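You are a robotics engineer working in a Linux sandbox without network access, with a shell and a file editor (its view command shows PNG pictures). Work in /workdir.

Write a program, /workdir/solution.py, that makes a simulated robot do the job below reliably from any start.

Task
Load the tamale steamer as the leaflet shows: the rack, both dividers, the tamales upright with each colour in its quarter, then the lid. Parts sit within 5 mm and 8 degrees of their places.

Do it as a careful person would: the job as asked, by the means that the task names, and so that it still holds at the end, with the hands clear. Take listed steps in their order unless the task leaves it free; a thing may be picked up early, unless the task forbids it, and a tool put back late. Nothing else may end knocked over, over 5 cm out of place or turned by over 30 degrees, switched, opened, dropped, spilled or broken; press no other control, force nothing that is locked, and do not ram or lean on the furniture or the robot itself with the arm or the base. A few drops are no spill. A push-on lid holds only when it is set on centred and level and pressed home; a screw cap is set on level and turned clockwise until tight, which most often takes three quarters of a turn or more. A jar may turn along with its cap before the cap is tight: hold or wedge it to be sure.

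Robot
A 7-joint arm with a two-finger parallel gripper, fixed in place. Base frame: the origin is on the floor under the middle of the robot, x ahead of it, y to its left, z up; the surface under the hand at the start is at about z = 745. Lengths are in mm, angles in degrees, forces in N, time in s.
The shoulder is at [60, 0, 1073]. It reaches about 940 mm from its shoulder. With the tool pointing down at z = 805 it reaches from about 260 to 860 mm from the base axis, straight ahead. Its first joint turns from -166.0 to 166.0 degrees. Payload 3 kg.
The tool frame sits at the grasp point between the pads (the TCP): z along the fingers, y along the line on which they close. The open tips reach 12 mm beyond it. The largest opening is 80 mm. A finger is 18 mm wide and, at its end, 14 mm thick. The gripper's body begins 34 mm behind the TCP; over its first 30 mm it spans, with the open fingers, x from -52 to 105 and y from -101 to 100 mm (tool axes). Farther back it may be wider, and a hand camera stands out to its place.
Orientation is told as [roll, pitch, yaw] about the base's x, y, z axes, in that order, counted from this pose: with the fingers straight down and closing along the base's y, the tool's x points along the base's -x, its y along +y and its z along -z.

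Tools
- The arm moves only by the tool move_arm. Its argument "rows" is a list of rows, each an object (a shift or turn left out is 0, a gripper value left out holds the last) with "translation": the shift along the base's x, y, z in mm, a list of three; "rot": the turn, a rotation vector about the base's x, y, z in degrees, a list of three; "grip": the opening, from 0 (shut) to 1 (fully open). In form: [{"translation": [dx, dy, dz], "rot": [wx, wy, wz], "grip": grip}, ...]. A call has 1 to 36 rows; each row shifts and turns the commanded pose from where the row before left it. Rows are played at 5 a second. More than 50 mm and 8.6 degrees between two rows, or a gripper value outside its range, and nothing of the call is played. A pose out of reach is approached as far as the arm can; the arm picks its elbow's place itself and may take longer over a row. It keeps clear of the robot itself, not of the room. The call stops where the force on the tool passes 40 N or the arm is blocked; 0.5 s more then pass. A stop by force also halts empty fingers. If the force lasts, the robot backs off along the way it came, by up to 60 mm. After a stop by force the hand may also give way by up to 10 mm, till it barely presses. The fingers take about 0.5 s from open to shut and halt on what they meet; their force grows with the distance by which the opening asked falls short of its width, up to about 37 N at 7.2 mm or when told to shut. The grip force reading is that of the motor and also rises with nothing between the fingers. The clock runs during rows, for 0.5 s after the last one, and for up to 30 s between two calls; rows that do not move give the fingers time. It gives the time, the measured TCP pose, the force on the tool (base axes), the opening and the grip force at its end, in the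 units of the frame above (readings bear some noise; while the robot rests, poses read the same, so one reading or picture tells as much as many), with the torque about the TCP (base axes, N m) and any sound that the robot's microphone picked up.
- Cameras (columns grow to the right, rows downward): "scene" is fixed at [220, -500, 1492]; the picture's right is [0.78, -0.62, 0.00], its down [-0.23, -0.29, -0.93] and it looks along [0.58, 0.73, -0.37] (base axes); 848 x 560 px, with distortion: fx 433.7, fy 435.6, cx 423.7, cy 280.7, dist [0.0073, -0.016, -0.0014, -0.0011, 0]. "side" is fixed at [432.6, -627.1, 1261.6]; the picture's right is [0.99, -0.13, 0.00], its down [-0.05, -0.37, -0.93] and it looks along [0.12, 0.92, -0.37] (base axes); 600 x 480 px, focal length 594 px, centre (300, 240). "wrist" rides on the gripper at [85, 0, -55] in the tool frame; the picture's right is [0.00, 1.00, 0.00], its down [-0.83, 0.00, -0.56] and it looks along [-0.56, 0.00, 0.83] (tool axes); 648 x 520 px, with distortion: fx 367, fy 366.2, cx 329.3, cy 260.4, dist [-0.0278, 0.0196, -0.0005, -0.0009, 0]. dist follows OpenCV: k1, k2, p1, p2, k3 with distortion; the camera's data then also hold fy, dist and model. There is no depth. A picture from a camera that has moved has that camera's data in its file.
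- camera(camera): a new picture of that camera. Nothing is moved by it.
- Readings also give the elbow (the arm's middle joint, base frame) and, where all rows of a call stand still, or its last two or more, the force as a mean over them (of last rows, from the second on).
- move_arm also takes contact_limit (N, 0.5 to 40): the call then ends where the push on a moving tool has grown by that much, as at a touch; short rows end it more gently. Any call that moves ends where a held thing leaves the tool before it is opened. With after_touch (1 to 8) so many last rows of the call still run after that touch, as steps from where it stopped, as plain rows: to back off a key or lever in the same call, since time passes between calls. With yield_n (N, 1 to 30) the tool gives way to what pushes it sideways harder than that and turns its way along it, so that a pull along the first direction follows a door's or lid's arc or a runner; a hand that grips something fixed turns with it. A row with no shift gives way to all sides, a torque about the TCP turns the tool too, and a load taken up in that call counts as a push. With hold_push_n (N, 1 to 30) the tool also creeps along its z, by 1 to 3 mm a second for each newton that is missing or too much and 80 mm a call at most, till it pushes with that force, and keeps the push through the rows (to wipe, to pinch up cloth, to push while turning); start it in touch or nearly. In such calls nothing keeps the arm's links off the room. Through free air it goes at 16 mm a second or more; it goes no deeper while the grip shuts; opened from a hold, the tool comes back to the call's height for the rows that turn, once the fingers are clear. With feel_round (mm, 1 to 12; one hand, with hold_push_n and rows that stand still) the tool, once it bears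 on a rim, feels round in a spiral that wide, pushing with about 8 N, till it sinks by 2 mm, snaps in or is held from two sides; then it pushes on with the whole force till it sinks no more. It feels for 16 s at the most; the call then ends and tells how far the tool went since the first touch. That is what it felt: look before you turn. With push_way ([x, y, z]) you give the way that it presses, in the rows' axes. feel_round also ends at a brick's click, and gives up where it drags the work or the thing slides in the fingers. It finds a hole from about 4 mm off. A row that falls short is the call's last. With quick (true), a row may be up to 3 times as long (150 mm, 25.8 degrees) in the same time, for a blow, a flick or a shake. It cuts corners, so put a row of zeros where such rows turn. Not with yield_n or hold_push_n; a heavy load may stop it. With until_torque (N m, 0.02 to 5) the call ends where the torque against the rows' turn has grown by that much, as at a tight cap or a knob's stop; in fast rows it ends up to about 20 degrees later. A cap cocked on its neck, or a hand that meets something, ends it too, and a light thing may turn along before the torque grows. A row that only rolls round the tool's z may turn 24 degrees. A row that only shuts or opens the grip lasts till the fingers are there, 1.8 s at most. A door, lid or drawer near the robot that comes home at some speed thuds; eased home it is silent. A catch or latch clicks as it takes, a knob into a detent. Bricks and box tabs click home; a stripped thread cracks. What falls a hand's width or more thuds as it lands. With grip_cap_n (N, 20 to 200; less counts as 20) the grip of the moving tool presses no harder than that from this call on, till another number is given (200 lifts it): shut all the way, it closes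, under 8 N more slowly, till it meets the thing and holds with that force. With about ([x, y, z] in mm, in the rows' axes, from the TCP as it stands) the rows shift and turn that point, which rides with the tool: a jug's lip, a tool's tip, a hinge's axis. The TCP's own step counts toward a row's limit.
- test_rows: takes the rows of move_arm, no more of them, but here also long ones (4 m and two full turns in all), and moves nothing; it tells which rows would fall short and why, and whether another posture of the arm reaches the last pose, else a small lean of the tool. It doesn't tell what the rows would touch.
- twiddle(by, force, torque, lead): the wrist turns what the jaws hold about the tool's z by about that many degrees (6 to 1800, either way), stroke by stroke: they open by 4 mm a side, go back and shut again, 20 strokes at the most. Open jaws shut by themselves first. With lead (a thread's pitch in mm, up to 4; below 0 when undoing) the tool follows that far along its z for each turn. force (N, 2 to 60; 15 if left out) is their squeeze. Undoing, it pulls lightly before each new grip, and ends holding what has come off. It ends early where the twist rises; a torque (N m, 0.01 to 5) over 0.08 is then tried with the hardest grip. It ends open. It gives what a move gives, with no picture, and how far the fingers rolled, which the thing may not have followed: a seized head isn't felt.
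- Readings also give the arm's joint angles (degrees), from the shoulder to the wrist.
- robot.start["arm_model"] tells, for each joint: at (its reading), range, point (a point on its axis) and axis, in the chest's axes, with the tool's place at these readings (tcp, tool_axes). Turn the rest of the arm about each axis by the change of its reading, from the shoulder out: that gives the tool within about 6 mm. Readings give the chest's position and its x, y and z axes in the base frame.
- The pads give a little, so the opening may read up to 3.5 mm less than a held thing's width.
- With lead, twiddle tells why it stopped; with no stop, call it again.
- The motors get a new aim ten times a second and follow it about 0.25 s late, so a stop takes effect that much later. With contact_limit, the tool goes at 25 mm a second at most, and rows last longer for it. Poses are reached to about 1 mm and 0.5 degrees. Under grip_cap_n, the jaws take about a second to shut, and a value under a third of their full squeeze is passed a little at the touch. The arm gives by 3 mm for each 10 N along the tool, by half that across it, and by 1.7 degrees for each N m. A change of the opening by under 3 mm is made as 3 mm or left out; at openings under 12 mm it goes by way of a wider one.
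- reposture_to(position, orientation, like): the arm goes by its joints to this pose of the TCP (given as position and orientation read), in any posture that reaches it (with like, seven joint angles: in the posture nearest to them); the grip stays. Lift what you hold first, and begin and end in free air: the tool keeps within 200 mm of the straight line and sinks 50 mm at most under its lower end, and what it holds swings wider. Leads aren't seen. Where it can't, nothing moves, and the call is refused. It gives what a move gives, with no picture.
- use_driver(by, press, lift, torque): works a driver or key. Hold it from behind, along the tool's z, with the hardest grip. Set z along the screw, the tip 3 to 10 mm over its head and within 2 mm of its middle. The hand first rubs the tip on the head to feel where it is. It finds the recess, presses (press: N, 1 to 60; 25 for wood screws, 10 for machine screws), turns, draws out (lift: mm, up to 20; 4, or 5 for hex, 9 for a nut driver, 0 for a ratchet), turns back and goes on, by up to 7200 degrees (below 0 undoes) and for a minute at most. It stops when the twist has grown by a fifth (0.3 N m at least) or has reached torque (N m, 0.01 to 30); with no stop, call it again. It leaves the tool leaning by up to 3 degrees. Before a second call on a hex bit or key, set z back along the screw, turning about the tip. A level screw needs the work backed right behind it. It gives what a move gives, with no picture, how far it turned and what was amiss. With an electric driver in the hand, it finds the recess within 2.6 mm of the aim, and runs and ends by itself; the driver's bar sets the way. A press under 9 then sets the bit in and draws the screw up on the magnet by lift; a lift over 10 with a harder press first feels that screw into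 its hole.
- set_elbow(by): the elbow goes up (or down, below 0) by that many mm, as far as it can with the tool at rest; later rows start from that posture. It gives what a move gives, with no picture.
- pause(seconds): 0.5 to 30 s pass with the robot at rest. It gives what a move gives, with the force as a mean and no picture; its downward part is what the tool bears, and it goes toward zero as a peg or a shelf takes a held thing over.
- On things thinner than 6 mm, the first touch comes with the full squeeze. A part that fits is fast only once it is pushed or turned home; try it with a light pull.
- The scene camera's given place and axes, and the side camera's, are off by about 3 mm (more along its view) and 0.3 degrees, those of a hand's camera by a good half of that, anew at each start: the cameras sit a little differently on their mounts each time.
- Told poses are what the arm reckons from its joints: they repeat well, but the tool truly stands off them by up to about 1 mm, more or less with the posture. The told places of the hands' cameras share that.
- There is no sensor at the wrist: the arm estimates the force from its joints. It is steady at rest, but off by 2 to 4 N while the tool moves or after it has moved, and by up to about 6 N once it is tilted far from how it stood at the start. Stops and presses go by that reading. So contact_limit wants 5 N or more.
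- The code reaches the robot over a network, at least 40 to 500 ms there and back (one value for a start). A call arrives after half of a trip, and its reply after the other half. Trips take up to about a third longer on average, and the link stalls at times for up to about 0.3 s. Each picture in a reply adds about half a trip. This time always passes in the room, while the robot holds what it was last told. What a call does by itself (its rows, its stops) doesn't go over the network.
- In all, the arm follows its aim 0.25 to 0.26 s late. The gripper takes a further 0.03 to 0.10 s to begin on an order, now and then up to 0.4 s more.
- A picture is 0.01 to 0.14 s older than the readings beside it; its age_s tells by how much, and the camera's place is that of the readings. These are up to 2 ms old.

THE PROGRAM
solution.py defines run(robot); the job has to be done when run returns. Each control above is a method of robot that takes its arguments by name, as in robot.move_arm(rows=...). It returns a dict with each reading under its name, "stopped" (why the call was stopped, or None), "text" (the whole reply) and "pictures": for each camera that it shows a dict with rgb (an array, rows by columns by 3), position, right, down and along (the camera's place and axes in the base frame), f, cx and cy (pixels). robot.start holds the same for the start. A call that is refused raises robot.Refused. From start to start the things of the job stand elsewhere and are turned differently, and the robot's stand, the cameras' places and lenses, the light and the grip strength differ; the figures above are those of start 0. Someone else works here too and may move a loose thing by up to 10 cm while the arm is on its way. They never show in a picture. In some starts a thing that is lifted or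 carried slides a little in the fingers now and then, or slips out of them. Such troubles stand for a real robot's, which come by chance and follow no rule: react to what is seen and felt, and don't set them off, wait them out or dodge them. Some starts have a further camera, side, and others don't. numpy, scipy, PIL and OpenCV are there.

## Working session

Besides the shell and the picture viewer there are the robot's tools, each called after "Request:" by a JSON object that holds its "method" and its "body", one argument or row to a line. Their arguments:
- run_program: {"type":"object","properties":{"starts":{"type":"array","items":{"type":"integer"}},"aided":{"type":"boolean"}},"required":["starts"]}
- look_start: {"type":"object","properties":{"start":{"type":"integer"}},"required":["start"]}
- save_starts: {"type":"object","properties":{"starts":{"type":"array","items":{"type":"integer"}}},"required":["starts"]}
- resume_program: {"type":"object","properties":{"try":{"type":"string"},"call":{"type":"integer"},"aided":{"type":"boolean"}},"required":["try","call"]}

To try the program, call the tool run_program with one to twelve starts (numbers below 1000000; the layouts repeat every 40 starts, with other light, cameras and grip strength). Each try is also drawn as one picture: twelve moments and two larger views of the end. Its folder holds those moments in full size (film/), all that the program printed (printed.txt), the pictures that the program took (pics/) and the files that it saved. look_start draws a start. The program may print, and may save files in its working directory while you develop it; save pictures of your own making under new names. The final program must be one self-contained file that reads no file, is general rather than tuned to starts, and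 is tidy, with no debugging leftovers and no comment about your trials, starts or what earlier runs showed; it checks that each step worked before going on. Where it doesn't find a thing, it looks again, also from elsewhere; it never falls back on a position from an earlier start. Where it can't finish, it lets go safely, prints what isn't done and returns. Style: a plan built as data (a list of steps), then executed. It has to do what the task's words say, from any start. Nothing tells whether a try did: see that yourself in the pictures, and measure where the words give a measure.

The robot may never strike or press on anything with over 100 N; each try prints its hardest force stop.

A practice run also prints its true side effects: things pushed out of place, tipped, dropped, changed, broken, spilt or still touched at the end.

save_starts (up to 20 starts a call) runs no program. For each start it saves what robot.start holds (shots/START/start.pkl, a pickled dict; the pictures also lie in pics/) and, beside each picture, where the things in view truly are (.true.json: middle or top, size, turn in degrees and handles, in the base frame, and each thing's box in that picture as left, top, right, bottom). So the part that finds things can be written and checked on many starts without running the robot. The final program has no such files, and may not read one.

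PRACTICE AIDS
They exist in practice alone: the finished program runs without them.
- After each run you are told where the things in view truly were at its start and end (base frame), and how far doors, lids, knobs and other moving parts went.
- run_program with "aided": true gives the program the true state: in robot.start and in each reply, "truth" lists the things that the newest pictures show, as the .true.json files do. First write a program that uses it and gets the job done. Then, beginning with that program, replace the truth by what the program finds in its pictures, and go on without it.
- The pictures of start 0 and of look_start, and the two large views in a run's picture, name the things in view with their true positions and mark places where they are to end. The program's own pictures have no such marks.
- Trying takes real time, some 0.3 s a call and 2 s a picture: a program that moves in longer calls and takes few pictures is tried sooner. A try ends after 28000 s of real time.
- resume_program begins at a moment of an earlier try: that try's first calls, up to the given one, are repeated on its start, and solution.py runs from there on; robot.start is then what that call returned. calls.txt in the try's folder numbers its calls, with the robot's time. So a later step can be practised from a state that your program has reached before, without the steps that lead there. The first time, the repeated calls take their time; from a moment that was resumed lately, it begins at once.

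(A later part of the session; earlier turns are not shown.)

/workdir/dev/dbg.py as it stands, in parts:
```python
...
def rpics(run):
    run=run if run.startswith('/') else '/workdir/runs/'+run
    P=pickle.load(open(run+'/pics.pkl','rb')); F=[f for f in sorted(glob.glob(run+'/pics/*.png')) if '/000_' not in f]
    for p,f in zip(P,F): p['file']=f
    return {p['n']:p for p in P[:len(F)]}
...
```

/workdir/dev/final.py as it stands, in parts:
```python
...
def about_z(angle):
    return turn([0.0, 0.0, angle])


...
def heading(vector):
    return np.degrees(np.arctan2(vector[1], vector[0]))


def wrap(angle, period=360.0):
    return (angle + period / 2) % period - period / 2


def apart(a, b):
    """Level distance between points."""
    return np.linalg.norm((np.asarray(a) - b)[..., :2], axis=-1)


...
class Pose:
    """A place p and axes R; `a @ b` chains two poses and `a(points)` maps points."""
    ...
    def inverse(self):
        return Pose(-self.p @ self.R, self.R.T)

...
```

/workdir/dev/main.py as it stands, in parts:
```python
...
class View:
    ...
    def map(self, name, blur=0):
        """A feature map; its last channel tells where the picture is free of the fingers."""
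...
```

```bash
cd /workdir/dev && cat src/50_arm.py; sed -n 285,330p src/60_job.py; cat build.py wrapper.py
```

```text
# ---------------------------------------------------------------- moving the arm

TOUCH = 7.0  # N


class Setback(Exception):
    """Something went wrong that a fresh look and another try may cure."""


class Lost(Setback):
    """The held part has left the fingers, about at this pose."""

    def __init__(self, part, pose):
        super().__init__(f"the {part.name} slipped out of the fingers")
        self.part, self.pose = part, pose


def rows_through(poses):
    return [{"translation": (b.p - a.p).tolist(), "rot": turn_of(b.R @ a.R.T).tolist()} for a, b in zip(poses, poses[1:])]


class Arm:
    def __init__(self, robot):
        self.robot = robot
        self.links = Links(np.add(robot.start["chest position"], robot.start["arm_model"]["point"][1]))
        self.held, self.in_hand, self.held_gap = None, None, 0.0
        self.read(robot.start)
        self.camera = self.pose.inverse @ View(robot.start["pictures"]["wrist"]).told
        self.mount, self.cast = Pose(), (0, 0)

    def read(self, reply):
        self.pose = Pose(reply["position"], Rotation.from_euler("xyz", reply["orientation"], degrees=True).as_matrix() @ DOWN)
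        self.aim, self.gap = self.pose, reply["finger_gap"]
        if self.held and self.gap < 0.45 * self.held_gap:
            part, self.held = self.held, None
            raise Lost(part, self.pose @ self.in_hand)

    @property
    def load(self):
        """Points on the held part, in the tool frame."""
        return self.in_hand(self.held.skin) if self.held else np.zeros((0, 3))

    @property
    def narrowing(self):
        """How far the fingers have closed in on the held part since it was last measured."""
        return self.held_gap - self.gap if self.held_gap > self.gap + 0.25 else 0.0

    def play(self, poses, **options):
        """Moves through the poses; returns why it stopped early, or None."""
        rows = rows_through([self.aim] + poses)
        for first in range(0, len(rows), 36):
            try:
                reply = self.robot.move_arm(rows=rows[first:first + 36], **options)
            except self.robot.Refused as refusal:
                raise Setback(f"the arm refused a move ({refusal})")
            LOG.move(self, reply, poses[-1], options)  #DEV
            self.read(reply)
            if reply["stopped"]:
                return reply["stopped"]
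        if poses and np.linalg.norm(poses[-1].p - self.pose.p) < 3:
            self.aim = self.pose.nudged(self.pose.change_to(poses[-1]) / 2)
        return None

    def follow(self, poses):
        """Moves through free air."""
        stopped = self.play(poses)
        if stopped or (poses and not self.pose.resembles(poses[-1], 8, 5)):
            self.links.dead_ends.append(self.pose)
            raise Setback(f"the arm did not get where it should ({stopped or 'out of reach'})")

    def move(self, goal, stride=30.0):
        self.follow(self.links.way(self.pose, goal, stride))

    def creep(self, goal):
        """Goes slowly to the goal and stops at a touch; tells whether it touched."""
        change = self.pose.change_to(goal)
        count = int(np.linalg.norm(change) / 5) + 1
        return bool(self.play([self.pose.nudged(change * (i + 1) / count) for i in range(count)], contact_limit=TOUCH))

    def lower(self, goal, beyond=0.0, slack=2.0):
        """Lowers the tool to the goal, or till it touches from `slack` above to `beyond` under it."""
        touched = np.inf
        for _ in range(4):
            if not self.creep(goal.shifted(-beyond * UP)) or self.pose.p[2] < goal.p[2] + slack:
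                return
            again, touched = abs(self.pose.p[2] - touched) < 4, self.pose.p[2]
            self.move(self.pose.shifted(8 * UP))
            if again:
                break
        raise Setback(f"something is in the way, {touched - goal.p[2]:.0f} mm above the goal")

    def grip(self, opening):
        still = {"translation": [0, 0, 0], "rot": [0, 0, 0], "grip": float(np.clip(opening / FULL_OPENING, 0, 1))}
        reply = self.robot.move_arm(rows=[still] * 2)
        LOG.move(self, reply, self.pose, {"grip": opening})  #DEV
        self.read(reply)

    def reaches(self, poses):
        """Asks the robot whether it can go through these poses."""
        sparse = [self.pose] + poses[::-1][::max(4, len(poses) // 30 + 1)][::-1]
        try:
            return "fall short" not in self.robot.test_rows(rows=rows_through(sparse))["text"]
        except self.robot.Refused:
            return False

    def view(self, hide_load=False):
        picture = self.robot.camera(camera="wrist")["pictures"]["wrist"]
        hidden = finger_outlines(self.gap) + ([self.load] if hide_load and self.held else [])
        return View(picture, [self.pose(corners) for corners in hidden], self.mount, self.cast)

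    def viewpoint(self, target, yaw, pitch, distance):
        """The tool pose from which the hand camera looks down at a target at this pitch."""
        upright = np.degrees(np.arcsin(self.camera.axis[2]))
        axes = about_z(yaw) @ turn([0, pitch - upright, 0]) @ DOWN
        return Pose(target - axes @ (distance * self.camera.axis + self.camera.p), axes)


        return option[2]

    def backed_off(self, tool):
        """The pose drawn back along the fingers, till the hand is higher than any loose part."""
        lowest = tool(np.r_[PALM, finger_skin(FULL_OPENING)])[:, 2].min()
        rise = max(HOVER, BOARD_TOP + TAMALE_HEIGHT + 10 - lowest)
        return self.links.in_reach(tool.shifted(rise * tool.axis / tool.axis[2]))

    def approach(self, part):
        """Hovers over a part till it is seen where it is expected; returns the grip to take."""
        blind = []
        for _ in range(4):
            if not part.pose:
                self.relocate(part)
            grip, expected = self.choose_grip(part, blind), part.pose
            self.travel(self.backed_off(part.outlook(grip.on(expected))))
            view = self.look()
            pose = part.refit(view, expected)
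            LOG.part("hover", part, view, pose)  #DEV
            if not pose:
                blind.append(self.arm.pose)
                self.relocate(part)
                continue
            self.note_tamales(view)
            part.pose = pose
            if apart(pose.p, expected.p) < 15 and np.isfinite(self.grip_options(part, [grip])[0][0]):
                return grip
        raise Setback(f"the {part.name} was not found in its place")

    def take(self, part):
        """Picks a part up; returns what the grip is good for."""
        arm, grip = self.arm, self.approach(part)
        tool = grip.on(part.pose)
        outward = unit(UP - tool.R[2, 1] * tool.R[:, 1])
        arm.grip(grip.opening(part))
        self.line_up(tool.shifted(35 * outward))
        arm.move(tool.shifted(35 * outward), 20)
        arm.lower(tool)
        arm.grip(0)
        if not part.widths[0] < arm.gap < part.widths[1]:
            arm.grip(grip.opening(part))
            raise Setback(f"the fingers missed the {part.name}")
        arm.held, arm.held_gap, arm.in_hand = part, arm.gap, grip.tool.inverse
        part.pose, part.loaded = tool @ arm.in_hand, False
        arm.move(arm.pose.shifted(30 * outward), 8)
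        return grip.use
import glob,sys
_src=''.join(open(f).read() for f in sorted(glob.glob('/workdir/dev/src/*.py')))
_dev=_src+'\nfrom devlog import LOG\n'
import os
if not os.path.exists('/workdir/dev/main.py') or open('/workdir/dev/main.py').read()!=_dev: open('/workdir/dev/main.py','w').write(_dev)
open('/workdir/dev/final.py','w').write(''.join(l for l in _src.splitlines(True) if not l.rstrip().endswith('#DEV')))
import sys,os; sys.path.insert(0,'/workdir/dev')
import main, devlog, time
if os.path.exists('/workdir/dev/hook.py'): exec(open('/workdir/dev/hook.py').read())
def run(robot):
    t=time.time(); c=time.process_time()
    try: main.run(devlog.Rec(robot))
    finally: devlog.LOG.say('end real',time.time()-t,'cpu',time.process_time()-c)
```

```bash
cd /workdir/dev && cat src/30_parts.py; cat score.py; grep -v "^  mv\|world" ../runs/026_start74/log.txt | sed -n 1,60p
```

```text
# ---------------------------------------------------------------- the parts

BOARD_HALF, BOARD_THICK = (430.0, 150.0), 9.0
TABLE_TOP = 745.0
BOARD_TOP = TABLE_TOP + BOARD_THICK
POT_INSIDE, POT_OUTSIDE, POT_HEIGHT, POT_FLOOR = 89.0, 93.2, 135.0, 4.0
RACK_RADIUS, RACK_DECK, RACK_HEIGHT, POST_WIDTH = 84.5, 24.5, 72.0, 22.0
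DIVIDER_HALF, DIVIDER_HEIGHT = 83.0, 90.0
TAMALE_HEIGHT, TAMALE_RADIUS = 100.0, 19.0
COLOURS = ("green", "red", "pink", "yellow")
TAMALE_PROFILE = ((0, 16.4), (8, 18.1), (22, 19.0), (62, 19.0), (78, 17.8), (98, 14.4))
LID_RADIUS, LID_HEIGHT, KNOB_RADIUS = 94.9, 47.0, 16.0
LEAFLET_HALF, LEAFLET_DEPTH, LEAFLET_HEIGHT = 210.0, 153.0, 265.0
DECK = POT_FLOOR + RACK_DECK
HOLES = np.concatenate([circle(radius, RACK_DECK, count, 45 + 180 / count)
                        for radius, count in ((28.55, 12), (43.7, 20), (58.87, 28), (73.95, 36))])


def lattice(xs, ys, zs):
    return np.array(list(itertools.product(xs, ys, zs)), float)


def board_shape(eye):
    a, b = BOARD_HALF
    inside = lattice(np.linspace(15 - a, a - 15, 24), np.linspace(15 - b, b - 15, 8), [0])
    around = polyline([(-a - 20, -b - 20, 0), (a + 20, -b - 20, 0), (a + 20, b + 20, 0),
                       (-a - 20, b + 20, 0), (-a - 20, -b - 20, 0)], 35).points
    return [Patch("blue", inside), Patch("blue", around, -1)]


def board_outline(eye):
    a, b = BOARD_HALF
    return board_shape(eye) + [polyline([(-a, -b, 0), (a, -b, 0), (a, b, 0), (-a, b, 0), (-a, -b, 0)], 15)]


def rim_shape(eye):
    return [arc(POT_OUTSIDE, POT_HEIGHT + 0.5, 72), arc(POT_INSIDE, POT_HEIGHT, 72)]


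def pot_shape(eye):
    """The handles lie on the pot's y axis."""
    features = rim_shape(eye)
    for side, tube in itertools.product((1, -1), (3.8, -3.8)):
        features += [polyline([(x, side * (121 + tube), 112) for x in (-18, 18)], 5)]
        features += [polyline([(s * (29.5 + tube), side * 98, 112), (s * (27 + tube), side * 112, 112)], 3)
                     for s in (1, -1)]
    return features


def rack_shape(eye):
    return [arc(RACK_RADIUS, RACK_DECK, 72), Patch("grey", circle(78, RACK_DECK, 24)),
            Patch("grey", circle(45, RACK_DECK, 12)), Patch("grey", circle(95, RACK_DECK, 24), -0.5)]


def divider_shape(eye):
    """The plate lies in its x-z plane."""
    a, top, face = DIVIDER_HALF, DIVIDER_HEIGHT, np.sign(eye[1])
    edges = [((10, y, top), (a, y, top)) for y in (1, -1)] + [((a, face, 5), (a, face, top))]
    if abs(eye[1]) > 15:
        edges += [((near, face, 0), (far, face, 0)) for near, far in ((14, 40), (64, a))]
    return [polyline(np.multiply(ends, (side, 1, 1)), 5.5) for ends in edges for side in (1, -1)]


def lid_shape(eye):
    return [arc(LID_RADIUS, 7, 60), arc(83.8, 7.5, 60), arc(KNOB_RADIUS, LID_HEIGHT - 4, 20),
            Patch("dark", circle(9, LID_HEIGHT, 10))]


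def leaflet_shape(eye):
    """The page leans back from its lower edge, which is the x axis."""
    a, back = LEAFLET_HALF, np.array([0, LEAFLET_DEPTH, LEAFLET_HEIGHT])
    left, right = np.array([-a, 0, 0]), np.array([a, 0, 0])
    page = np.array([x * right + t * back for x in np.linspace(-0.95, 0.95, 10) for t in (0.04, 0.3, 0.6, 0.9)])
    return [polyline([left + back, left, right, right + back, left + back], 12), Patch("grey", page),
            Patch("grey", lattice(np.linspace(-a, a, 20), [-14], [0]), -1)]


def tamale_shape(colour):
    def shape(eye):
        facing, aside = heading(eye), np.hypot(*eye[:2])
        husk = np.concatenate([circle(np.interp(height, *zip(*TAMALE_PROFILE)), height, 4, facing, 90)
                               for height in (88, 76, 34, 14)])
        if aside < 0.2 * eye[2]:
            features = [arc(19, 62, 24), Patch("husk", husk[:8], 0.5)]
        else:
            features = flanks(TAMALE_PROFILE, eye, 6) + [arc(16.4, 0, 8, facing, 140)]
            features += [arc(18.5, height, 10, facing, 130) for height in (45.6, 54)]
            features += [Patch(colour, circle(18.5, 49.8, 10, facing, 120)), Patch("husk", husk, 0.5), Patch(colour, husk, -1)]
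        if eye[2] > TAMALE_HEIGHT + 0.15 * aside:
            return features + cap_shape(colour)(eye)
        return features + [arc(14.4, 98, 8, facing, 140)]
    return shape


def cap_shape(colour):
    def shape(eye):
        facing = heading(eye)
        return [arc(12, TAMALE_HEIGHT - 2.5, 12, facing, 180), arc(12, TAMALE_HEIGHT, 12, facing + 180, 180),
                Patch(colour, circle(9, TAMALE_HEIGHT, 12)), Patch(colour, circle(16, TAMALE_HEIGHT - 2, 12), -1)]
    return shape


from dbg import *
np.set_printoptions(precision=1)
def score(T):
    pot=[t for t in T if 'pot' in t['name']][0]; h=heading(pot['centre'])-90
    P=Pose(pot['centre'],about_z(wrap(pot['yaw']-h,180)+h)); out=[]; w=0
    Q={'green':(1,1),'red':(-1,1),'pink':(-1,-1),'yellow':(1,-1)}
    for t in T:
        l=P.inverse(t['centre']); n=t['name'].split()
        if 'tamale' in n and 'pot' not in n: e=min(np.linalg.norm(l-(*np.multiply(Q[n[1]],s),11)) for s in ((55,24),(24,55))); k=n[1][0]
        elif 'rack' in n: e=np.linalg.norm(l-(0,0,-27)); k='Rk'
        elif 'divider' in n: e=np.linalg.norm(l-(0,0,6)); k=n[0][0].upper()+'d'
        elif 'lid' in n: e=np.linalg.norm(l-(0,0,84)); k='Lid'
        else: continue
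        out.append(f"{k} {e:.1f}"+(f"/t{t['tilt']}" if t.get('tilt') else '')); w=max(w,e)
    return f'worst {w:.1f} n={len(out)} | '+' '.join(out)
if __name__=='__main__':
  for run in sorted(glob.glob('/workdir/runs/'+sys.argv[1]+'*')):
    P=rpics(run); T=[p['truth'] for p in P.values() if p['truth'] and any('pot' in t['name'] for t in p['truth'])][-1]
    print(run[14:],score(T))
[0] == find the board
[2]   mv [ 567.9  391.5 1122.9] err [-0.1  0.4 -0.2] 0.18 F [-0.4 -0.9  3.1] gap 80.10 q [ 46  32  -2  65 -22 105 -47] D681 bend71 roll12 tw47   
[3] cast [ 1.9 -1.8]
[3] == find the parts
[5]   mv [ 365.3  562.5 1123.6] err [ 0.9 -1.6  0.5] 1.25 F [ 0.5 -1.7 -0.6] gap 80.10 q [  43    2   20  119  -19   31 -148] D500 bend31 roll11 tw150   
[6]   mv [ 363.8  563.2 1123.5] err [-0.6 -0.9  0.4] 0.25 F [ 0.5 -1.7 -0.8] gap 80.10 q [  43    2   20  119  -19   30 -148] D499 bend30 roll11 tw150   
[9]   mv [ 556.5  378.9 1123.3] err [ 0.2 -0.1  0.2] 0.21 F [-1.6 -0.7  1.2] gap 80.10 q [  31    1   10  118  -31   41 -119] D507 bend39 roll19 tw121   
[12]   mv [ 753.1  180.4 1123.1] err [-0.7 -0.1  0. ] 0.38 F [-2.1 -1.7  1.6] gap 80.10 q [  18   14   -3  103  -13   34 -156] D569 bend34 roll8 tw155   
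[13] == measure the hand camera
[15]   mv [ 235.9  583.7 1013.4] err [ 0.6  0.5 -0. ] 0.14 F [ 1.1 -0.7  1.7] gap 80.10 q [ 65  36  12  73  -5 103   4] D662 bend78 roll0 tw-0   
[18]   mv [172.4 534.5 926.6] err [-0.1  0.7  0.2] 0.30 F [0.5 0.2 2.1] gap 80.10 q [ 70  11   9 127  -2  42  56] D463 bend42 roll0 tw-54   
[21]   mv [275.4 580.6 926.4] err [-0.2  0.3  0.6] 0.34 F [ 0.4 -0.7 -0.4] gap 80.10 q [  45   24   26  111  -15   48 -124] D535 bend47 roll0 tw134   
[22] mount [-0.5  1.1  0.7] [-0.1 -0.1 -0. ] 0.23
[22] == measure the pot
[24]   mv [ 577.4  399.9 1038.9] err [ 0.  -0.5  0.5] 0.48 F [-1.  -0.8  3. ] gap 80.10 q [ 45  39  -1  65 -18 101 -37] D680 bend75 roll10 tw37   
[25] pot [570.9 371.  821.5] yaw -45.2 tilt 0.0 | true [ 1.9 -0.   0.5] dyaw -0.2 tilt 0 moved [-1.7  0.7  0. ] q 0.66
[25] == put the rack in
[26] grip rack load [0. 0. 0.] 1.29 [ 0.  0. 75.] D484 bend27 roll6 tw29
[27]   mv [216.8 553.7 898.7] err [ 0.1  0.  -0.1] 0.20 F [ 0.6 -0.1  0.9] gap 80.10 q [ 60  18  15 124 -15  37 -25] D478 bend36 roll5 tw30   
[28] hover rack [224.5 557.1 785.2] yaw -69.1 tilt 5.1 | true [ 1.5 -0.9 -0.8] dyaw -0.1 tilt 5 moved [-2.3 -0.1  0.2]
[29]   mv [217.  553.8 898.9] err [0.2 0.1 0.2] 0.10 F [ 0.6 -0.2  0.9] gap 42.00 q [ 60  18  15 124 -15  37 -25] D478 bend36 roll5 tw30 {'grip': np.float64(42.0)}  
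[30]   mv [218.2 554.3 899.1] err [-0.1 -0.5  0.2] 0.35 F [ 0.2 -0.2  0. ] gap 42.00 q [ 60  18  15 124 -15  37 -25] D479 bend36 roll5 tw30   
[31]   mv [218.3 555.  858.6] err [-0.   0.2 -0.3] 0.40 F [ 0.1 -0.2  1.3] gap 42.00 q [ 60  23  14 123 -18  32 -24] D480 bend31 roll5 tw30   
[32]   mv [221.2 556.1 824.4] err [-0.1  0.2  0.4] 0.23 F [-0.3  0.3  1.9] gap 42.00 q [ 62  28  12 122 -20  29 -21] D484 bend28 roll6 tw29 {'contact_limit': 7.0}  
[33]   mv [221.2 556.  824.2] err [ 0.  -0.1 -0.2] 0.10 F [-0.2  0.2  2. ] gap 21.60 q [ 62  28  12 122 -20  29 -21] D484 bend28 roll6 tw29 {'grip': 0}  
[34]   mv [218.5 554.4 854.2] err [-0.2 -0.6  0.1] 0.10 F [ 0.1  0.8 -2.5] gap 21.60 q [ 60  24  14 123 -18  32 -23] D479 bend31 roll5 tw30   
[36]   mv [570.4 371.2 986. ] err [-0.5  0.2  0. ] 0.41 F [ 1.3 -0.6  0.7] gap 21.60 q [ 33  19   3 106  -1  55 -98] D555 bend55 roll0 tw99   
[37] held rack [571.6 371.7 946.9] yaw -45.3 tilt 0.5 | true [ 1.6 -0.3 -0.1] dyaw -0.3 tilt 1 slid [ 0.5 -0.9  0.1] [0.1 0.  0.1]
[38] pot [570.4 371.3 821.5] yaw -45.2 tilt 0.0 | true [1.4 0.3 0.5] dyaw -0.2 tilt 0 moved [-0.5  0.3  0. ] q 0.21
[39]   mv [570.5 371.3 985.6] err [ 0.6  0.6 -0.4] 0.32 F [ 1.1 -0.8  0.2] gap 21.60 q [ 33  19   4 106  -1  55 -98] D557 bend55 roll0 tw99   
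[40]   mv [570.  371.3 858.1] err [0.1 0.6 0.4] 0.25 F [0.9 0.2 0. ] gap 21.60 q [ 33  30   4 109  -3  41 -97] D544 bend41 roll0 tw98 {'contact_limit': 7.0}  
[41]   mv [569.9 371.3 858.2] err [-0.1  0.   0.1] 0.00 F [0.9 0.2 0.6] gap 41.70 q [ 33  30   4 109  -3  41 -97] D543 bend41 roll0 tw98 {'grip': 42}  
[42]   mv [570.1 370.8 903.3] err [ 0.2 -0.5  0.1] 0.00 F [ 0.4 -0.3 -1.6] gap 41.70 q [ 34  26   3 109  -2  46 -98] D545 bend46 roll0 tw99   
[44]   mv [ 576.   400.9 1038. ] err [ 0.3 -0.2 -0.4] 0.48 F [-0.8 -0.8  1.3] gap 41.70 q [ 49  39  -8  66 -14 100 -39] D679 bend76 roll10 tw37   
[45]   mv [ 576.   400.9 1038.1] err [0.  0.  0.1] 0.00 F [-0.9 -0.9  1.3] gap 79.80 q [ 49  39  -8  66 -14 100 -39] D679 bend76 roll10 tw37 {'grip': 80.0}  
[46] pot [570.8 371.1 821.5] yaw -45.2 tilt 0.0 | true [1.8 0.1 0.5] dyaw -0.2 tilt 0 moved [-0.1  0.2  0. ] q 0.59
[46] check rack [571.4 371.4 793.5] yaw -45.3 tilt 0.2 | true [ 1.4 -0.6 -0.5] dyaw -0.3 tilt 0 inpot [0.4 0.6 3.5] -0.0
[46] == put the lower divider in
[47] grip lower divider load [0. 0. 0.] 1.37 [ 0.  0. 81.] D652 bend52 roll0 tw71
[48]   mv [374.5 612.6 919.6] err [-0.3  0.8  0.6] 0.49 F [0.1 0.  1.8] gap 79.80 q [ 55  34  10  93  -7  54 -67] D604 bend53 roll0 tw71   
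[49] hover lower divider [386.9 660.7 799. ] yaw -45.1 tilt 0.0 | true [ 1.9 -0.3  0. ] dyaw -0.1 tilt 0 moved [-2.3 -0.5  0. ]
[50]   mv [374.5 612.6 919.4] err [ 0.   0.  -0.2] 0.00 F [0.1 0.  1.6] gap 21.90 q [ 55  34  10  93  -7  54 -67] D604 bend53 roll0 tw71 {'grip': np.float64(22.0)}  
[51]   mv [387.3 660.3 919.7] err [ 0.4 -0.4  0.3] 0.34 F [ 0.  -1.3 -0.3] gap 21.90 q [ 56  43  10  77  -8  60 -68] D652 bend60 roll0 tw72   
[52]   mv [387.3 660.4 870.4] err [ 0.4 -0.3  0.4] 0.34 F [ 0.4 -0.8  1.6] gap 21.90 q [ 56  47  10  78  -9  56 -67] D650 bend55 roll0 tw72   
[53]   mv [387.1 660.5 834.9] err [ 0.2 -0.2 -0.1] 0.24 F [ 0.2 -0.4  1.6] gap 21.90 q [ 57  51  10  78  -9  53 -66] D650 bend52 roll0 tw71 {'contact_limit': 7.0}  
[54]   mv [387.  660.4 835. ] err [-0.1 -0.1  0.1] 0.45 F [-0.4 -0.4  1.7] gap 1.80 q [ 56  50  10  78  -9  52 -67] D649 bend52 roll0 tw71 {'grip': 0}  
[55]   mv [386.7 660.3 865.4] err [-0.3 -0.1  0.4] 0.37 F [ 0.5 -1.1 -1.6] gap 1.80 q [ 58  47   8  79  -7  54 -67] D647 bend54 roll0 tw71   
[57]   mv [570.6 371.5 992.2] err [-0.2  0.4  0.2] 0.20 F [-0.1  0.6 -0.3] gap 1.80 q [ 34  19   3 105  -1  56 -98] D559 bend56 roll0 tw99   
[58] held lower divider [570.5 371.4 956.2] yaw -45.2 tilt 0.2 | true [ 0.5 -0.6  0.2] dyaw -0.2 tilt 0 slid [ 0. -0. -0.] [ 0.  0. -0.]
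[58] pot [570.4 370.9 821.5] yaw -45.2 tilt 0.0 | true [ 1.4 -0.1  0.5] dyaw -0.2 tilt 0 moved [-0.4 -0.2  0. ] q 0.55
[59]   mv [571.8 371.7 992.1] err [ 0.9  0.4 -0.1] 0.20 F [-0.2  0.4 -0.2] gap 1.80 q [ 34  19   3 105  -1  56 -98] D560 bend56 roll0 tw99   
[60]   mv [570.5 371.2 964.9] err [-0.4 -0.1 -0.1] 0.31 F [ 0.8 -0.2  0.5] gap 1.80 q [ 33  20   3 107  -2  52 -98] D551 bend52 roll0 tw99 {'contact_limit': 7.0}  
[61]   mv [570.6 370.9 949.7] err [-0.6 -0.  -0.8] 0.31 F [1.2 0.5 0.5] gap 1.80 q [ 33  22   3 108  -2  50 -98] D549 bend50 roll0 tw99 {'contact_limit': 7.0}  
[62]   mv [571.5 370.8 893.4] err [ 0.3 -0.1 -0.1] 0.31 F [ 0.2 -0.3  1.3] gap 1.80 q [ 33  27   3 109  -2  44 -97] D544 bend44 roll0 tw99 {'contact_limit': 7.0}  
[63]   mv [571.6 370.9 863.2] err [0.5 0.1 6.7] 0.49 F [-0.7  0.1  2.4] gap 1.80 q [ 33  30   3 109  -2  42 -97] D545 bend42 roll0 tw99 {'contact_limit': 7.0} STOP stopped in row 8: the force on the tool changed by as much as was asked; the commanded pose now lies on the ro  stopped in row 8
[64]   mv [571.6 370.9 863.2] err [0. 0. 0.] 0.00 F [-0.5  0.4  1.7] gap 21.90 q [ 33  30   3 109  -2  42 -97] D545 bend42 roll0 tw99 {'grip': 22}  
[65]   mv [571.7 370.6 907.4] err [ 0.1 -0.3 -0.8] 0.00 F [ 0.3  0.  -2. ] gap 21.90 q [ 32  26   4 108  -2  46 -97] D547 bend46 roll0 tw99   
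[67]   mv [ 574.8  401.7 1038.4] err [-0.7  0.4  0. ] 0.17 F [ 0.4 -1.3  1.2] gap 21.90 q [ 49  39  -7  66 -15 100 -38] D679 bend75 roll10 tw37   
[68]   mv [ 574.9  401.6 1038.5] err [ 0.1 -0.1  0.1] 0.00 F [ 0.4 -1.2  1.2] gap 79.80 q [ 49  39  -7  66 -15 100 -38] D679 bend75 roll10 tw37 {'grip': 80.0}  
[69] pot [570.3 370.9 821.5] yaw -45.2 tilt 0.0 | true [ 1.3 -0.1  0.5] dyaw -0.2 tilt 0 moved [-0.4 -0.2  0. ] q 0.61
```

```bash
cd /workdir/dev && for s in 70 72 73 74; do echo "=== $s"; grep -E "check (rack|lower|upper)|== (put|stand the first green)|held (lower|upper)|SETBACK" ../runs/026_start$s/log.txt | cut -c1-200; done; cat devlog.py
```

```text
=== 70
[25] == put the rack in
[46] check rack [ 571.1 -108.8  794. ] yaw -90.6 tilt 0.1 | true [ 1.1 -0.8  0. ] dyaw 0.4 tilt 0 inpot [0.2 0.5 4. ] 0.1
[46] == put the lower divider in
[58] held lower divider [ 571.4 -108.3  955.8] yaw -91.0 tilt 0.3 | true [ 0.4 -0.3  0.8] dyaw 0.0 tilt 0 slid [0. 0. 0.] [-0.  0.  0.]
[69] check lower divider [ 570.1 -111.   827.5] yaw -90.8 tilt 0.0 | true [ 0.1 -2.   0.5] dyaw 0.2 tilt 2 inpot [ 2.2 -0.4 28.5] -0.7
[69] == put the upper divider in
[81] held upper divider [ 571.1 -108.6  956.6] yaw -180.0 tilt 0.2 | true [-0.9  0.4 -0.4] dyaw 0.0 tilt 0 slid [0. 0. 0.] [-0.  0.  0.]
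[92] check upper divider [ 573.2 -109.2  827.5] yaw -179.8 tilt 0.0 | true [ 1.2 -0.2  0.5] dyaw 0.2 tilt 0 inpot [ 0.6  2.5 28.5] 0.8
[92] == stand the first green tamale in
[284] == put the lid on
[295] SETBACK the lid slipped out of the fingers
=== 72
[25] == put the rack in
[46] check rack [578.8 371.5 793.1] yaw -44.8 tilt 0.2 | true [-0.2  0.5 -0.9] dyaw 0.2 tilt 0 inpot [-0.1  0.6  3.1] 0.1
[46] == put the lower divider in
[58] held lower divider [579.  371.1 955.9] yaw -44.9 tilt 0.4 | true [ 1.  -0.9 -0.1] dyaw 0.1 tilt 1 slid [-0. -0.  0.] [-0. -0. -0.]
[69] check lower divider [578.  374.2 827.5] yaw -45.0 tilt 0.0 | true [-1.   1.2  0.5] dyaw -0.0 tilt 0 inpot [-2.7  1.8 28.5] -0.1
[69] == put the upper divider in
[81] held upper divider [578.2 371.8 956.2] yaw -134.9 tilt 0.3 | true [-0.8 -0.2  0.2] dyaw 0.1 tilt 0 slid [-0. -0.  0.] [ 0.  0. -0.]
[93] check upper divider [577.5 371.2 827.5] yaw -134.9 tilt 0.0 | true [-1.5 -0.8  0.5] dyaw 0.1 tilt 0 inpot [-0.7 -0.5 28.5] 0.0
[93] == stand the first green tamale in
[313] == put the lid on
=== 73
[28] == put the rack in
[49] check rack [532.  336.2 791.5] yaw -44.7 tilt 0.4 | true [ 1.   1.2 -2.5] dyaw 0.3 tilt 0 inpot [-1.4 -1.8  1.5] 0.4
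[49] == put the lower divider in
[61] held lower divider [534.3 336.7 956.7] yaw -45.3 tilt 0.2 | true [ 1.3 -1.3  0.7] dyaw -0.3 tilt 0 slid [ 0. -0. -0.] [ 0. -0. -0.]
[72] check lower divider [535.2 337.1 827.5] yaw -44.9 tilt 0.0 | true [ 4.2 -0.9  0.5] dyaw 0.1 tilt 0 inpot [ 0.4  0.5 28.5] 0.2
[72] == put the upper divider in
[84] held upper divider [535.  337.2 955.4] yaw -134.8 tilt 0.4 | true [-1.  -0.8  0.4] dyaw 0.2 tilt 1 slid [-0. -0.  0.] [ 0. -0. -0.]
[95] check upper divider [534.4 338.8 827.5] yaw -135.1 tilt 0.0 | true [-1.6 -0.2  0.5] dyaw -0.1 tilt 0 inpot [-1.4  1.1 28.5] -0.0
[95] == stand the first green tamale in
[106] SETBACK the green tamale slipped out of the fingers
[282] SETBACK the yellow tamale does not sit in its place
[340] == put the lid on
=== 74
[25] == put the rack in
[46] check rack [571.4 371.4 793.5] yaw -45.3 tilt 0.2 | true [ 1.4 -0.6 -0.5] dyaw -0.3 tilt 0 inpot [0.4 0.6 3.5] -0.0
[46] == put the lower divider in
[58] held lower divider [570.5 371.4 956.2] yaw -45.2 tilt 0.2 | true [ 0.5 -0.6  0.2] dyaw -0.2 tilt 0 slid [ 0. -0. -0.] [ 0.  0. -0.]
[69] check lower divider [570.8 373.1 827.5] yaw -45.8 tilt 0.0 | true [0.8 1.1 0.5] dyaw 0.2 tilt 0 inpot [-1.2  1.8 28.5] -0.6
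[69] == put the upper divider in
[81] held upper divider [570.  371.  956.2] yaw -135.2 tilt 0.4 | true [-2.  -2.  -0.8] dyaw -0.2 tilt 1 slid [0. 0. 0.] [-0.  0. -0.]
[92] check upper divider [572.2 372.2 827.5] yaw -135.4 tilt 0.0 | true [ 0.2 -0.8  0.5] dyaw -0.4 tilt 0 inpot [ 0.2  1.8 28.5] -0.2
[92] == stand the first green tamale in
[302] == put the lid on
import numpy as np, pickle, json, time
np.set_printoptions(precision=1,suppress=True,linewidth=200)
class Log:
    def __init__(s): s.f=None; s.n=0; s.truth=None; s.pics=[]; s.job=None; s.t0=time.time(); s.seen={}
    def say(s,*a):
        if s.f is None: s.f=open('log.txt','a')
        s.f.write(f'[{s.n}] '+' '.join(f'{x:.2f}' if isinstance(x,(float,np.floating)) else str(x) for x in a)+'\n'); s.f.flush()
    def move(s,arm,r,goal,opt):
        import main as M
        R=M.Rotation.from_euler('xyz',r['orientation'],degrees=True).as_matrix()@M.DOWN
        s.say('  mv',np.array(r['position']),'err',np.array(r['position'])-goal.p,float(np.linalg.norm(M.turn_of(R@goal.R.T))),'F',np.array(r['force']),'gap',r['finger_gap'],'q',np.round(r['joint angles']).astype(int),s.post(arm.links.posture(M.Pose(r['position'],R))),opt or '',('STOP '+r['stopped'][:110]) if r['stopped'] else '', ('SOUND '+str(r.get('sound')) if 'sound' in r else ''), *[k for k in r if k not in KNOWN])
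    def post(s,a): return f'D{a.stretch:.0f} bend{a.bend:.0f} roll{a.roll:.0f} tw{a.twist:.0f}'
    def true(s,name,p):
        c=[t for t in (s.truth or []) if all(w in t['name'] for w in name.split())]
        return min(c,key=lambda t:np.linalg.norm(np.array(t['centre'])-p)) if c else None
    def cmp(s,name,pose):
        if pose is None: return 'NONE'
        h={'rack':36,'divider':45,'tamale':50,'lid':23.5,'pot':67.5}[name.split()[-1]]; c=pose((0,0,h)); t=s.true(name,c)
        out=f'{c} yaw {pose.yaw:.1f} tilt {pose.tilt:.1f}'
        if t: out+=f" | true {c-t['centre']} dyaw {(pose.yaw-t['yaw']+45)%90-45:.1f} tilt {t['tilt']}"
        return out
    def keep(s,**k):
        if s.pics: s.pics[-1].setdefault('fits',[]).append(k); pickle.dump(s.pics,open('pics.pkl','wb'))
    def part(s,tag,part,view,pose,arm=None):
        import main as M
        x=''
        if pose is not None:
            if arm is not None:
                a=arm.pose.inverse@pose; x=f'slid {a((0,0,50))-arm.in_hand((0,0,50))} {M.turn_of(a.R@arm.in_hand.R.T)}'
            elif tag in('check','slot'): r=s.job.pot.inverse@pose; x=f'inpot {r.p} {M.wrap(r.yaw,90):.1f}'
            elif part.pose: x=f'moved {pose.p-part.pose.p}'
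        s.say(tag,part.name,s.cmp(part.name,pose),x)
        g=(arm.pose@arm.in_hand) if arm else part.pose
        s.keep(tag=tag,name=part.name,pose=None if pose is None else (pose.p,pose.R),guess=None if g is None else (g.p,g.R))
    def pot(s,job,view,pose):
        import main as M
        s.say('pot',s.cmp('pot',pose),'' if pose is None else f'moved {pose.p-job.pot.p} q {M.agreement(M.pot_shape,[view],pose):.2f}')
        s.keep(tag='pot',name='pot',pose=None if pose is None else (pose.p,pose.R),guess=(job.pot.p,job.pot.R))
    def world(s,job):
        s.truth=[t for L in s.seen.values() for t in L]
        s.say('world pot',s.cmp('pot',job.pot),'leaflet',job.leaflet and job.board.inverse(job.leaflet.p))
        for p in job.parts:
            if not p.loaded: s.say('world',p.name,s.cmp(p.name,p.pose))
KNOWN={"joints allow a turn about the tool's z of",'mean force','stopped','text','time_s','position','orientation','force','torque','finger_gap','gripper_force','joint angles','elbow','chest position','chest axes','pictures','truth'}
LOG=Log()
class Rec:
    def __init__(s,robot): s.r=robot; s.start=robot.start; s.Refused=robot.Refused
    def __getattr__(s,k):
        f=getattr(s.r,k)
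        def g(**kw):
            r=f(**kw); LOG.n+=1
            if k=='camera':
                LOG.truth=r.get('truth'); LOG.seen[LOG.n]=LOG.truth or []; a=LOG.job.arm
                LOG.pics.append(dict(n=LOG.n,cam=kw['camera'],truth=LOG.truth,gap=a.gap,tool=(a.pose.p,a.pose.R),mount=(a.mount.p,a.mount.R),cast=a.cast,held=a.held and a.held.name,in_hand=a.held and (a.in_hand.p,a.in_hand.R)))
            if k=='test_rows' and 'fall short' in r['text']: LOG.say('  test',r['text'][:200])
            return r
        return g
```

```bash
cd /workdir/dev && cat > track.py <<'EOF'
from dbg import *
np.set_printoptions(precision=1)
for run in sorted(glob.glob('/workdir/runs/'+sys.argv[1]+'*')):
    P=rpics(run); last=None; print(run)
    marks={}
    for l in open(run+'/log.txt'):
        if '==' in l or 'SETBACK' in l: marks[int(l[1:l.index(']')])]=l.strip()
    for n,p in sorted(P.items()):
        T=p['truth'] or []
        pot=[t for t in T if 'pot' in t['name']]
        if not pot: continue
        pot=pot[0]; h=heading(pot['centre'])-90
        Q=Pose(pot['centre'],about_z(wrap(pot['yaw']-h,180)+h))
        row={t['name'].split()[0][:2] if 'divider' in t['name'] else 'rk':tuple(np.round(Q.inverse(t['centre'])[:2],0)) for t in T if ('rack' in t['name'] or 'divider' in t['name']) and apart(t['centre'],pot['centre'])<20 and t['centre'][2]<835}
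        row['pot']=tuple(pot['centre'][:2])
        if row!=last:
            m=[v for k,v in marks.items() if k<n][-1:]
            print('  ',n,{k:tuple(map(float,v)) for k,v in row.items()},m)
        last=row
EOF
python3 track.py 026_start7[0234]
```

```text
/workdir/runs/026_start70
   3 {'pot': (569.0, -108.0)} ['[0] == find the board']
   46 {'rk': (0.0, 1.0), 'pot': (569.0, -108.0)} ['[25] == put the rack in']
   69 {'rk': (0.0, 1.0), 'lo': (1.0, 1.0), 'pot': (569.0, -108.0)} ['[46] == put the lower divider in']
   92 {'rk': (0.0, 2.0), 'lo': (1.0, 3.0), 'up': (1.0, 3.0), 'pot': (569.0, -108.0)} ['[69] == put the upper divider in']
/workdir/runs/026_start72
   3 {'pot': (578.0, 370.0)} ['[0] == find the board']
   46 {'rk': (0.0, 1.0), 'pot': (578.0, 370.0)} ['[25] == put the rack in']
   69 {'rk': (0.0, 1.0), 'lo': (-1.0, 3.0), 'pot': (578.0, 370.0)} ['[46] == put the lower divider in']
   93 {'rk': (-1.0, 3.0), 'lo': (-1.0, 3.0), 'up': (-1.0, 2.0), 'pot': (578.0, 370.0)} ['[69] == put the upper divider in']
/workdir/runs/026_start73
   3 {'pot': (534.0, 336.0)} ['[0] == find the board']
   49 {'rk': (-1.0, -3.0), 'pot': (534.0, 336.0)} ['[28] == put the rack in']
   72 {'rk': (-1.0, 0.0), 'lo': (-4.0, -1.0), 'pot': (534.0, 336.0)} ['[49] == put the lower divider in']
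   95 {'rk': (-2.0, 2.0), 'lo': (-1.0, 3.0), 'up': (-1.0, 4.0), 'pot': (534.0, 336.0)} ['[72] == put the upper divider in']
/workdir/runs/026_start74
   3 {'pot': (569.0, 371.0)} ['[0] == find the board']
   46 {'rk': (0.0, 1.0), 'pot': (569.0, 371.0)} ['[25] == put the rack in']
   69 {'rk': (0.0, 1.0), 'lo': (0.0, 1.0), 'pot': (569.0, 371.0)} ['[46] == put the lower divider in']
   92 {'rk': (1.0, 4.0), 'lo': (1.0, 4.0), 'up': (1.0, 4.0), 'pot': (569.0, 371.0)} ['[69] == put the upper divider in']
```

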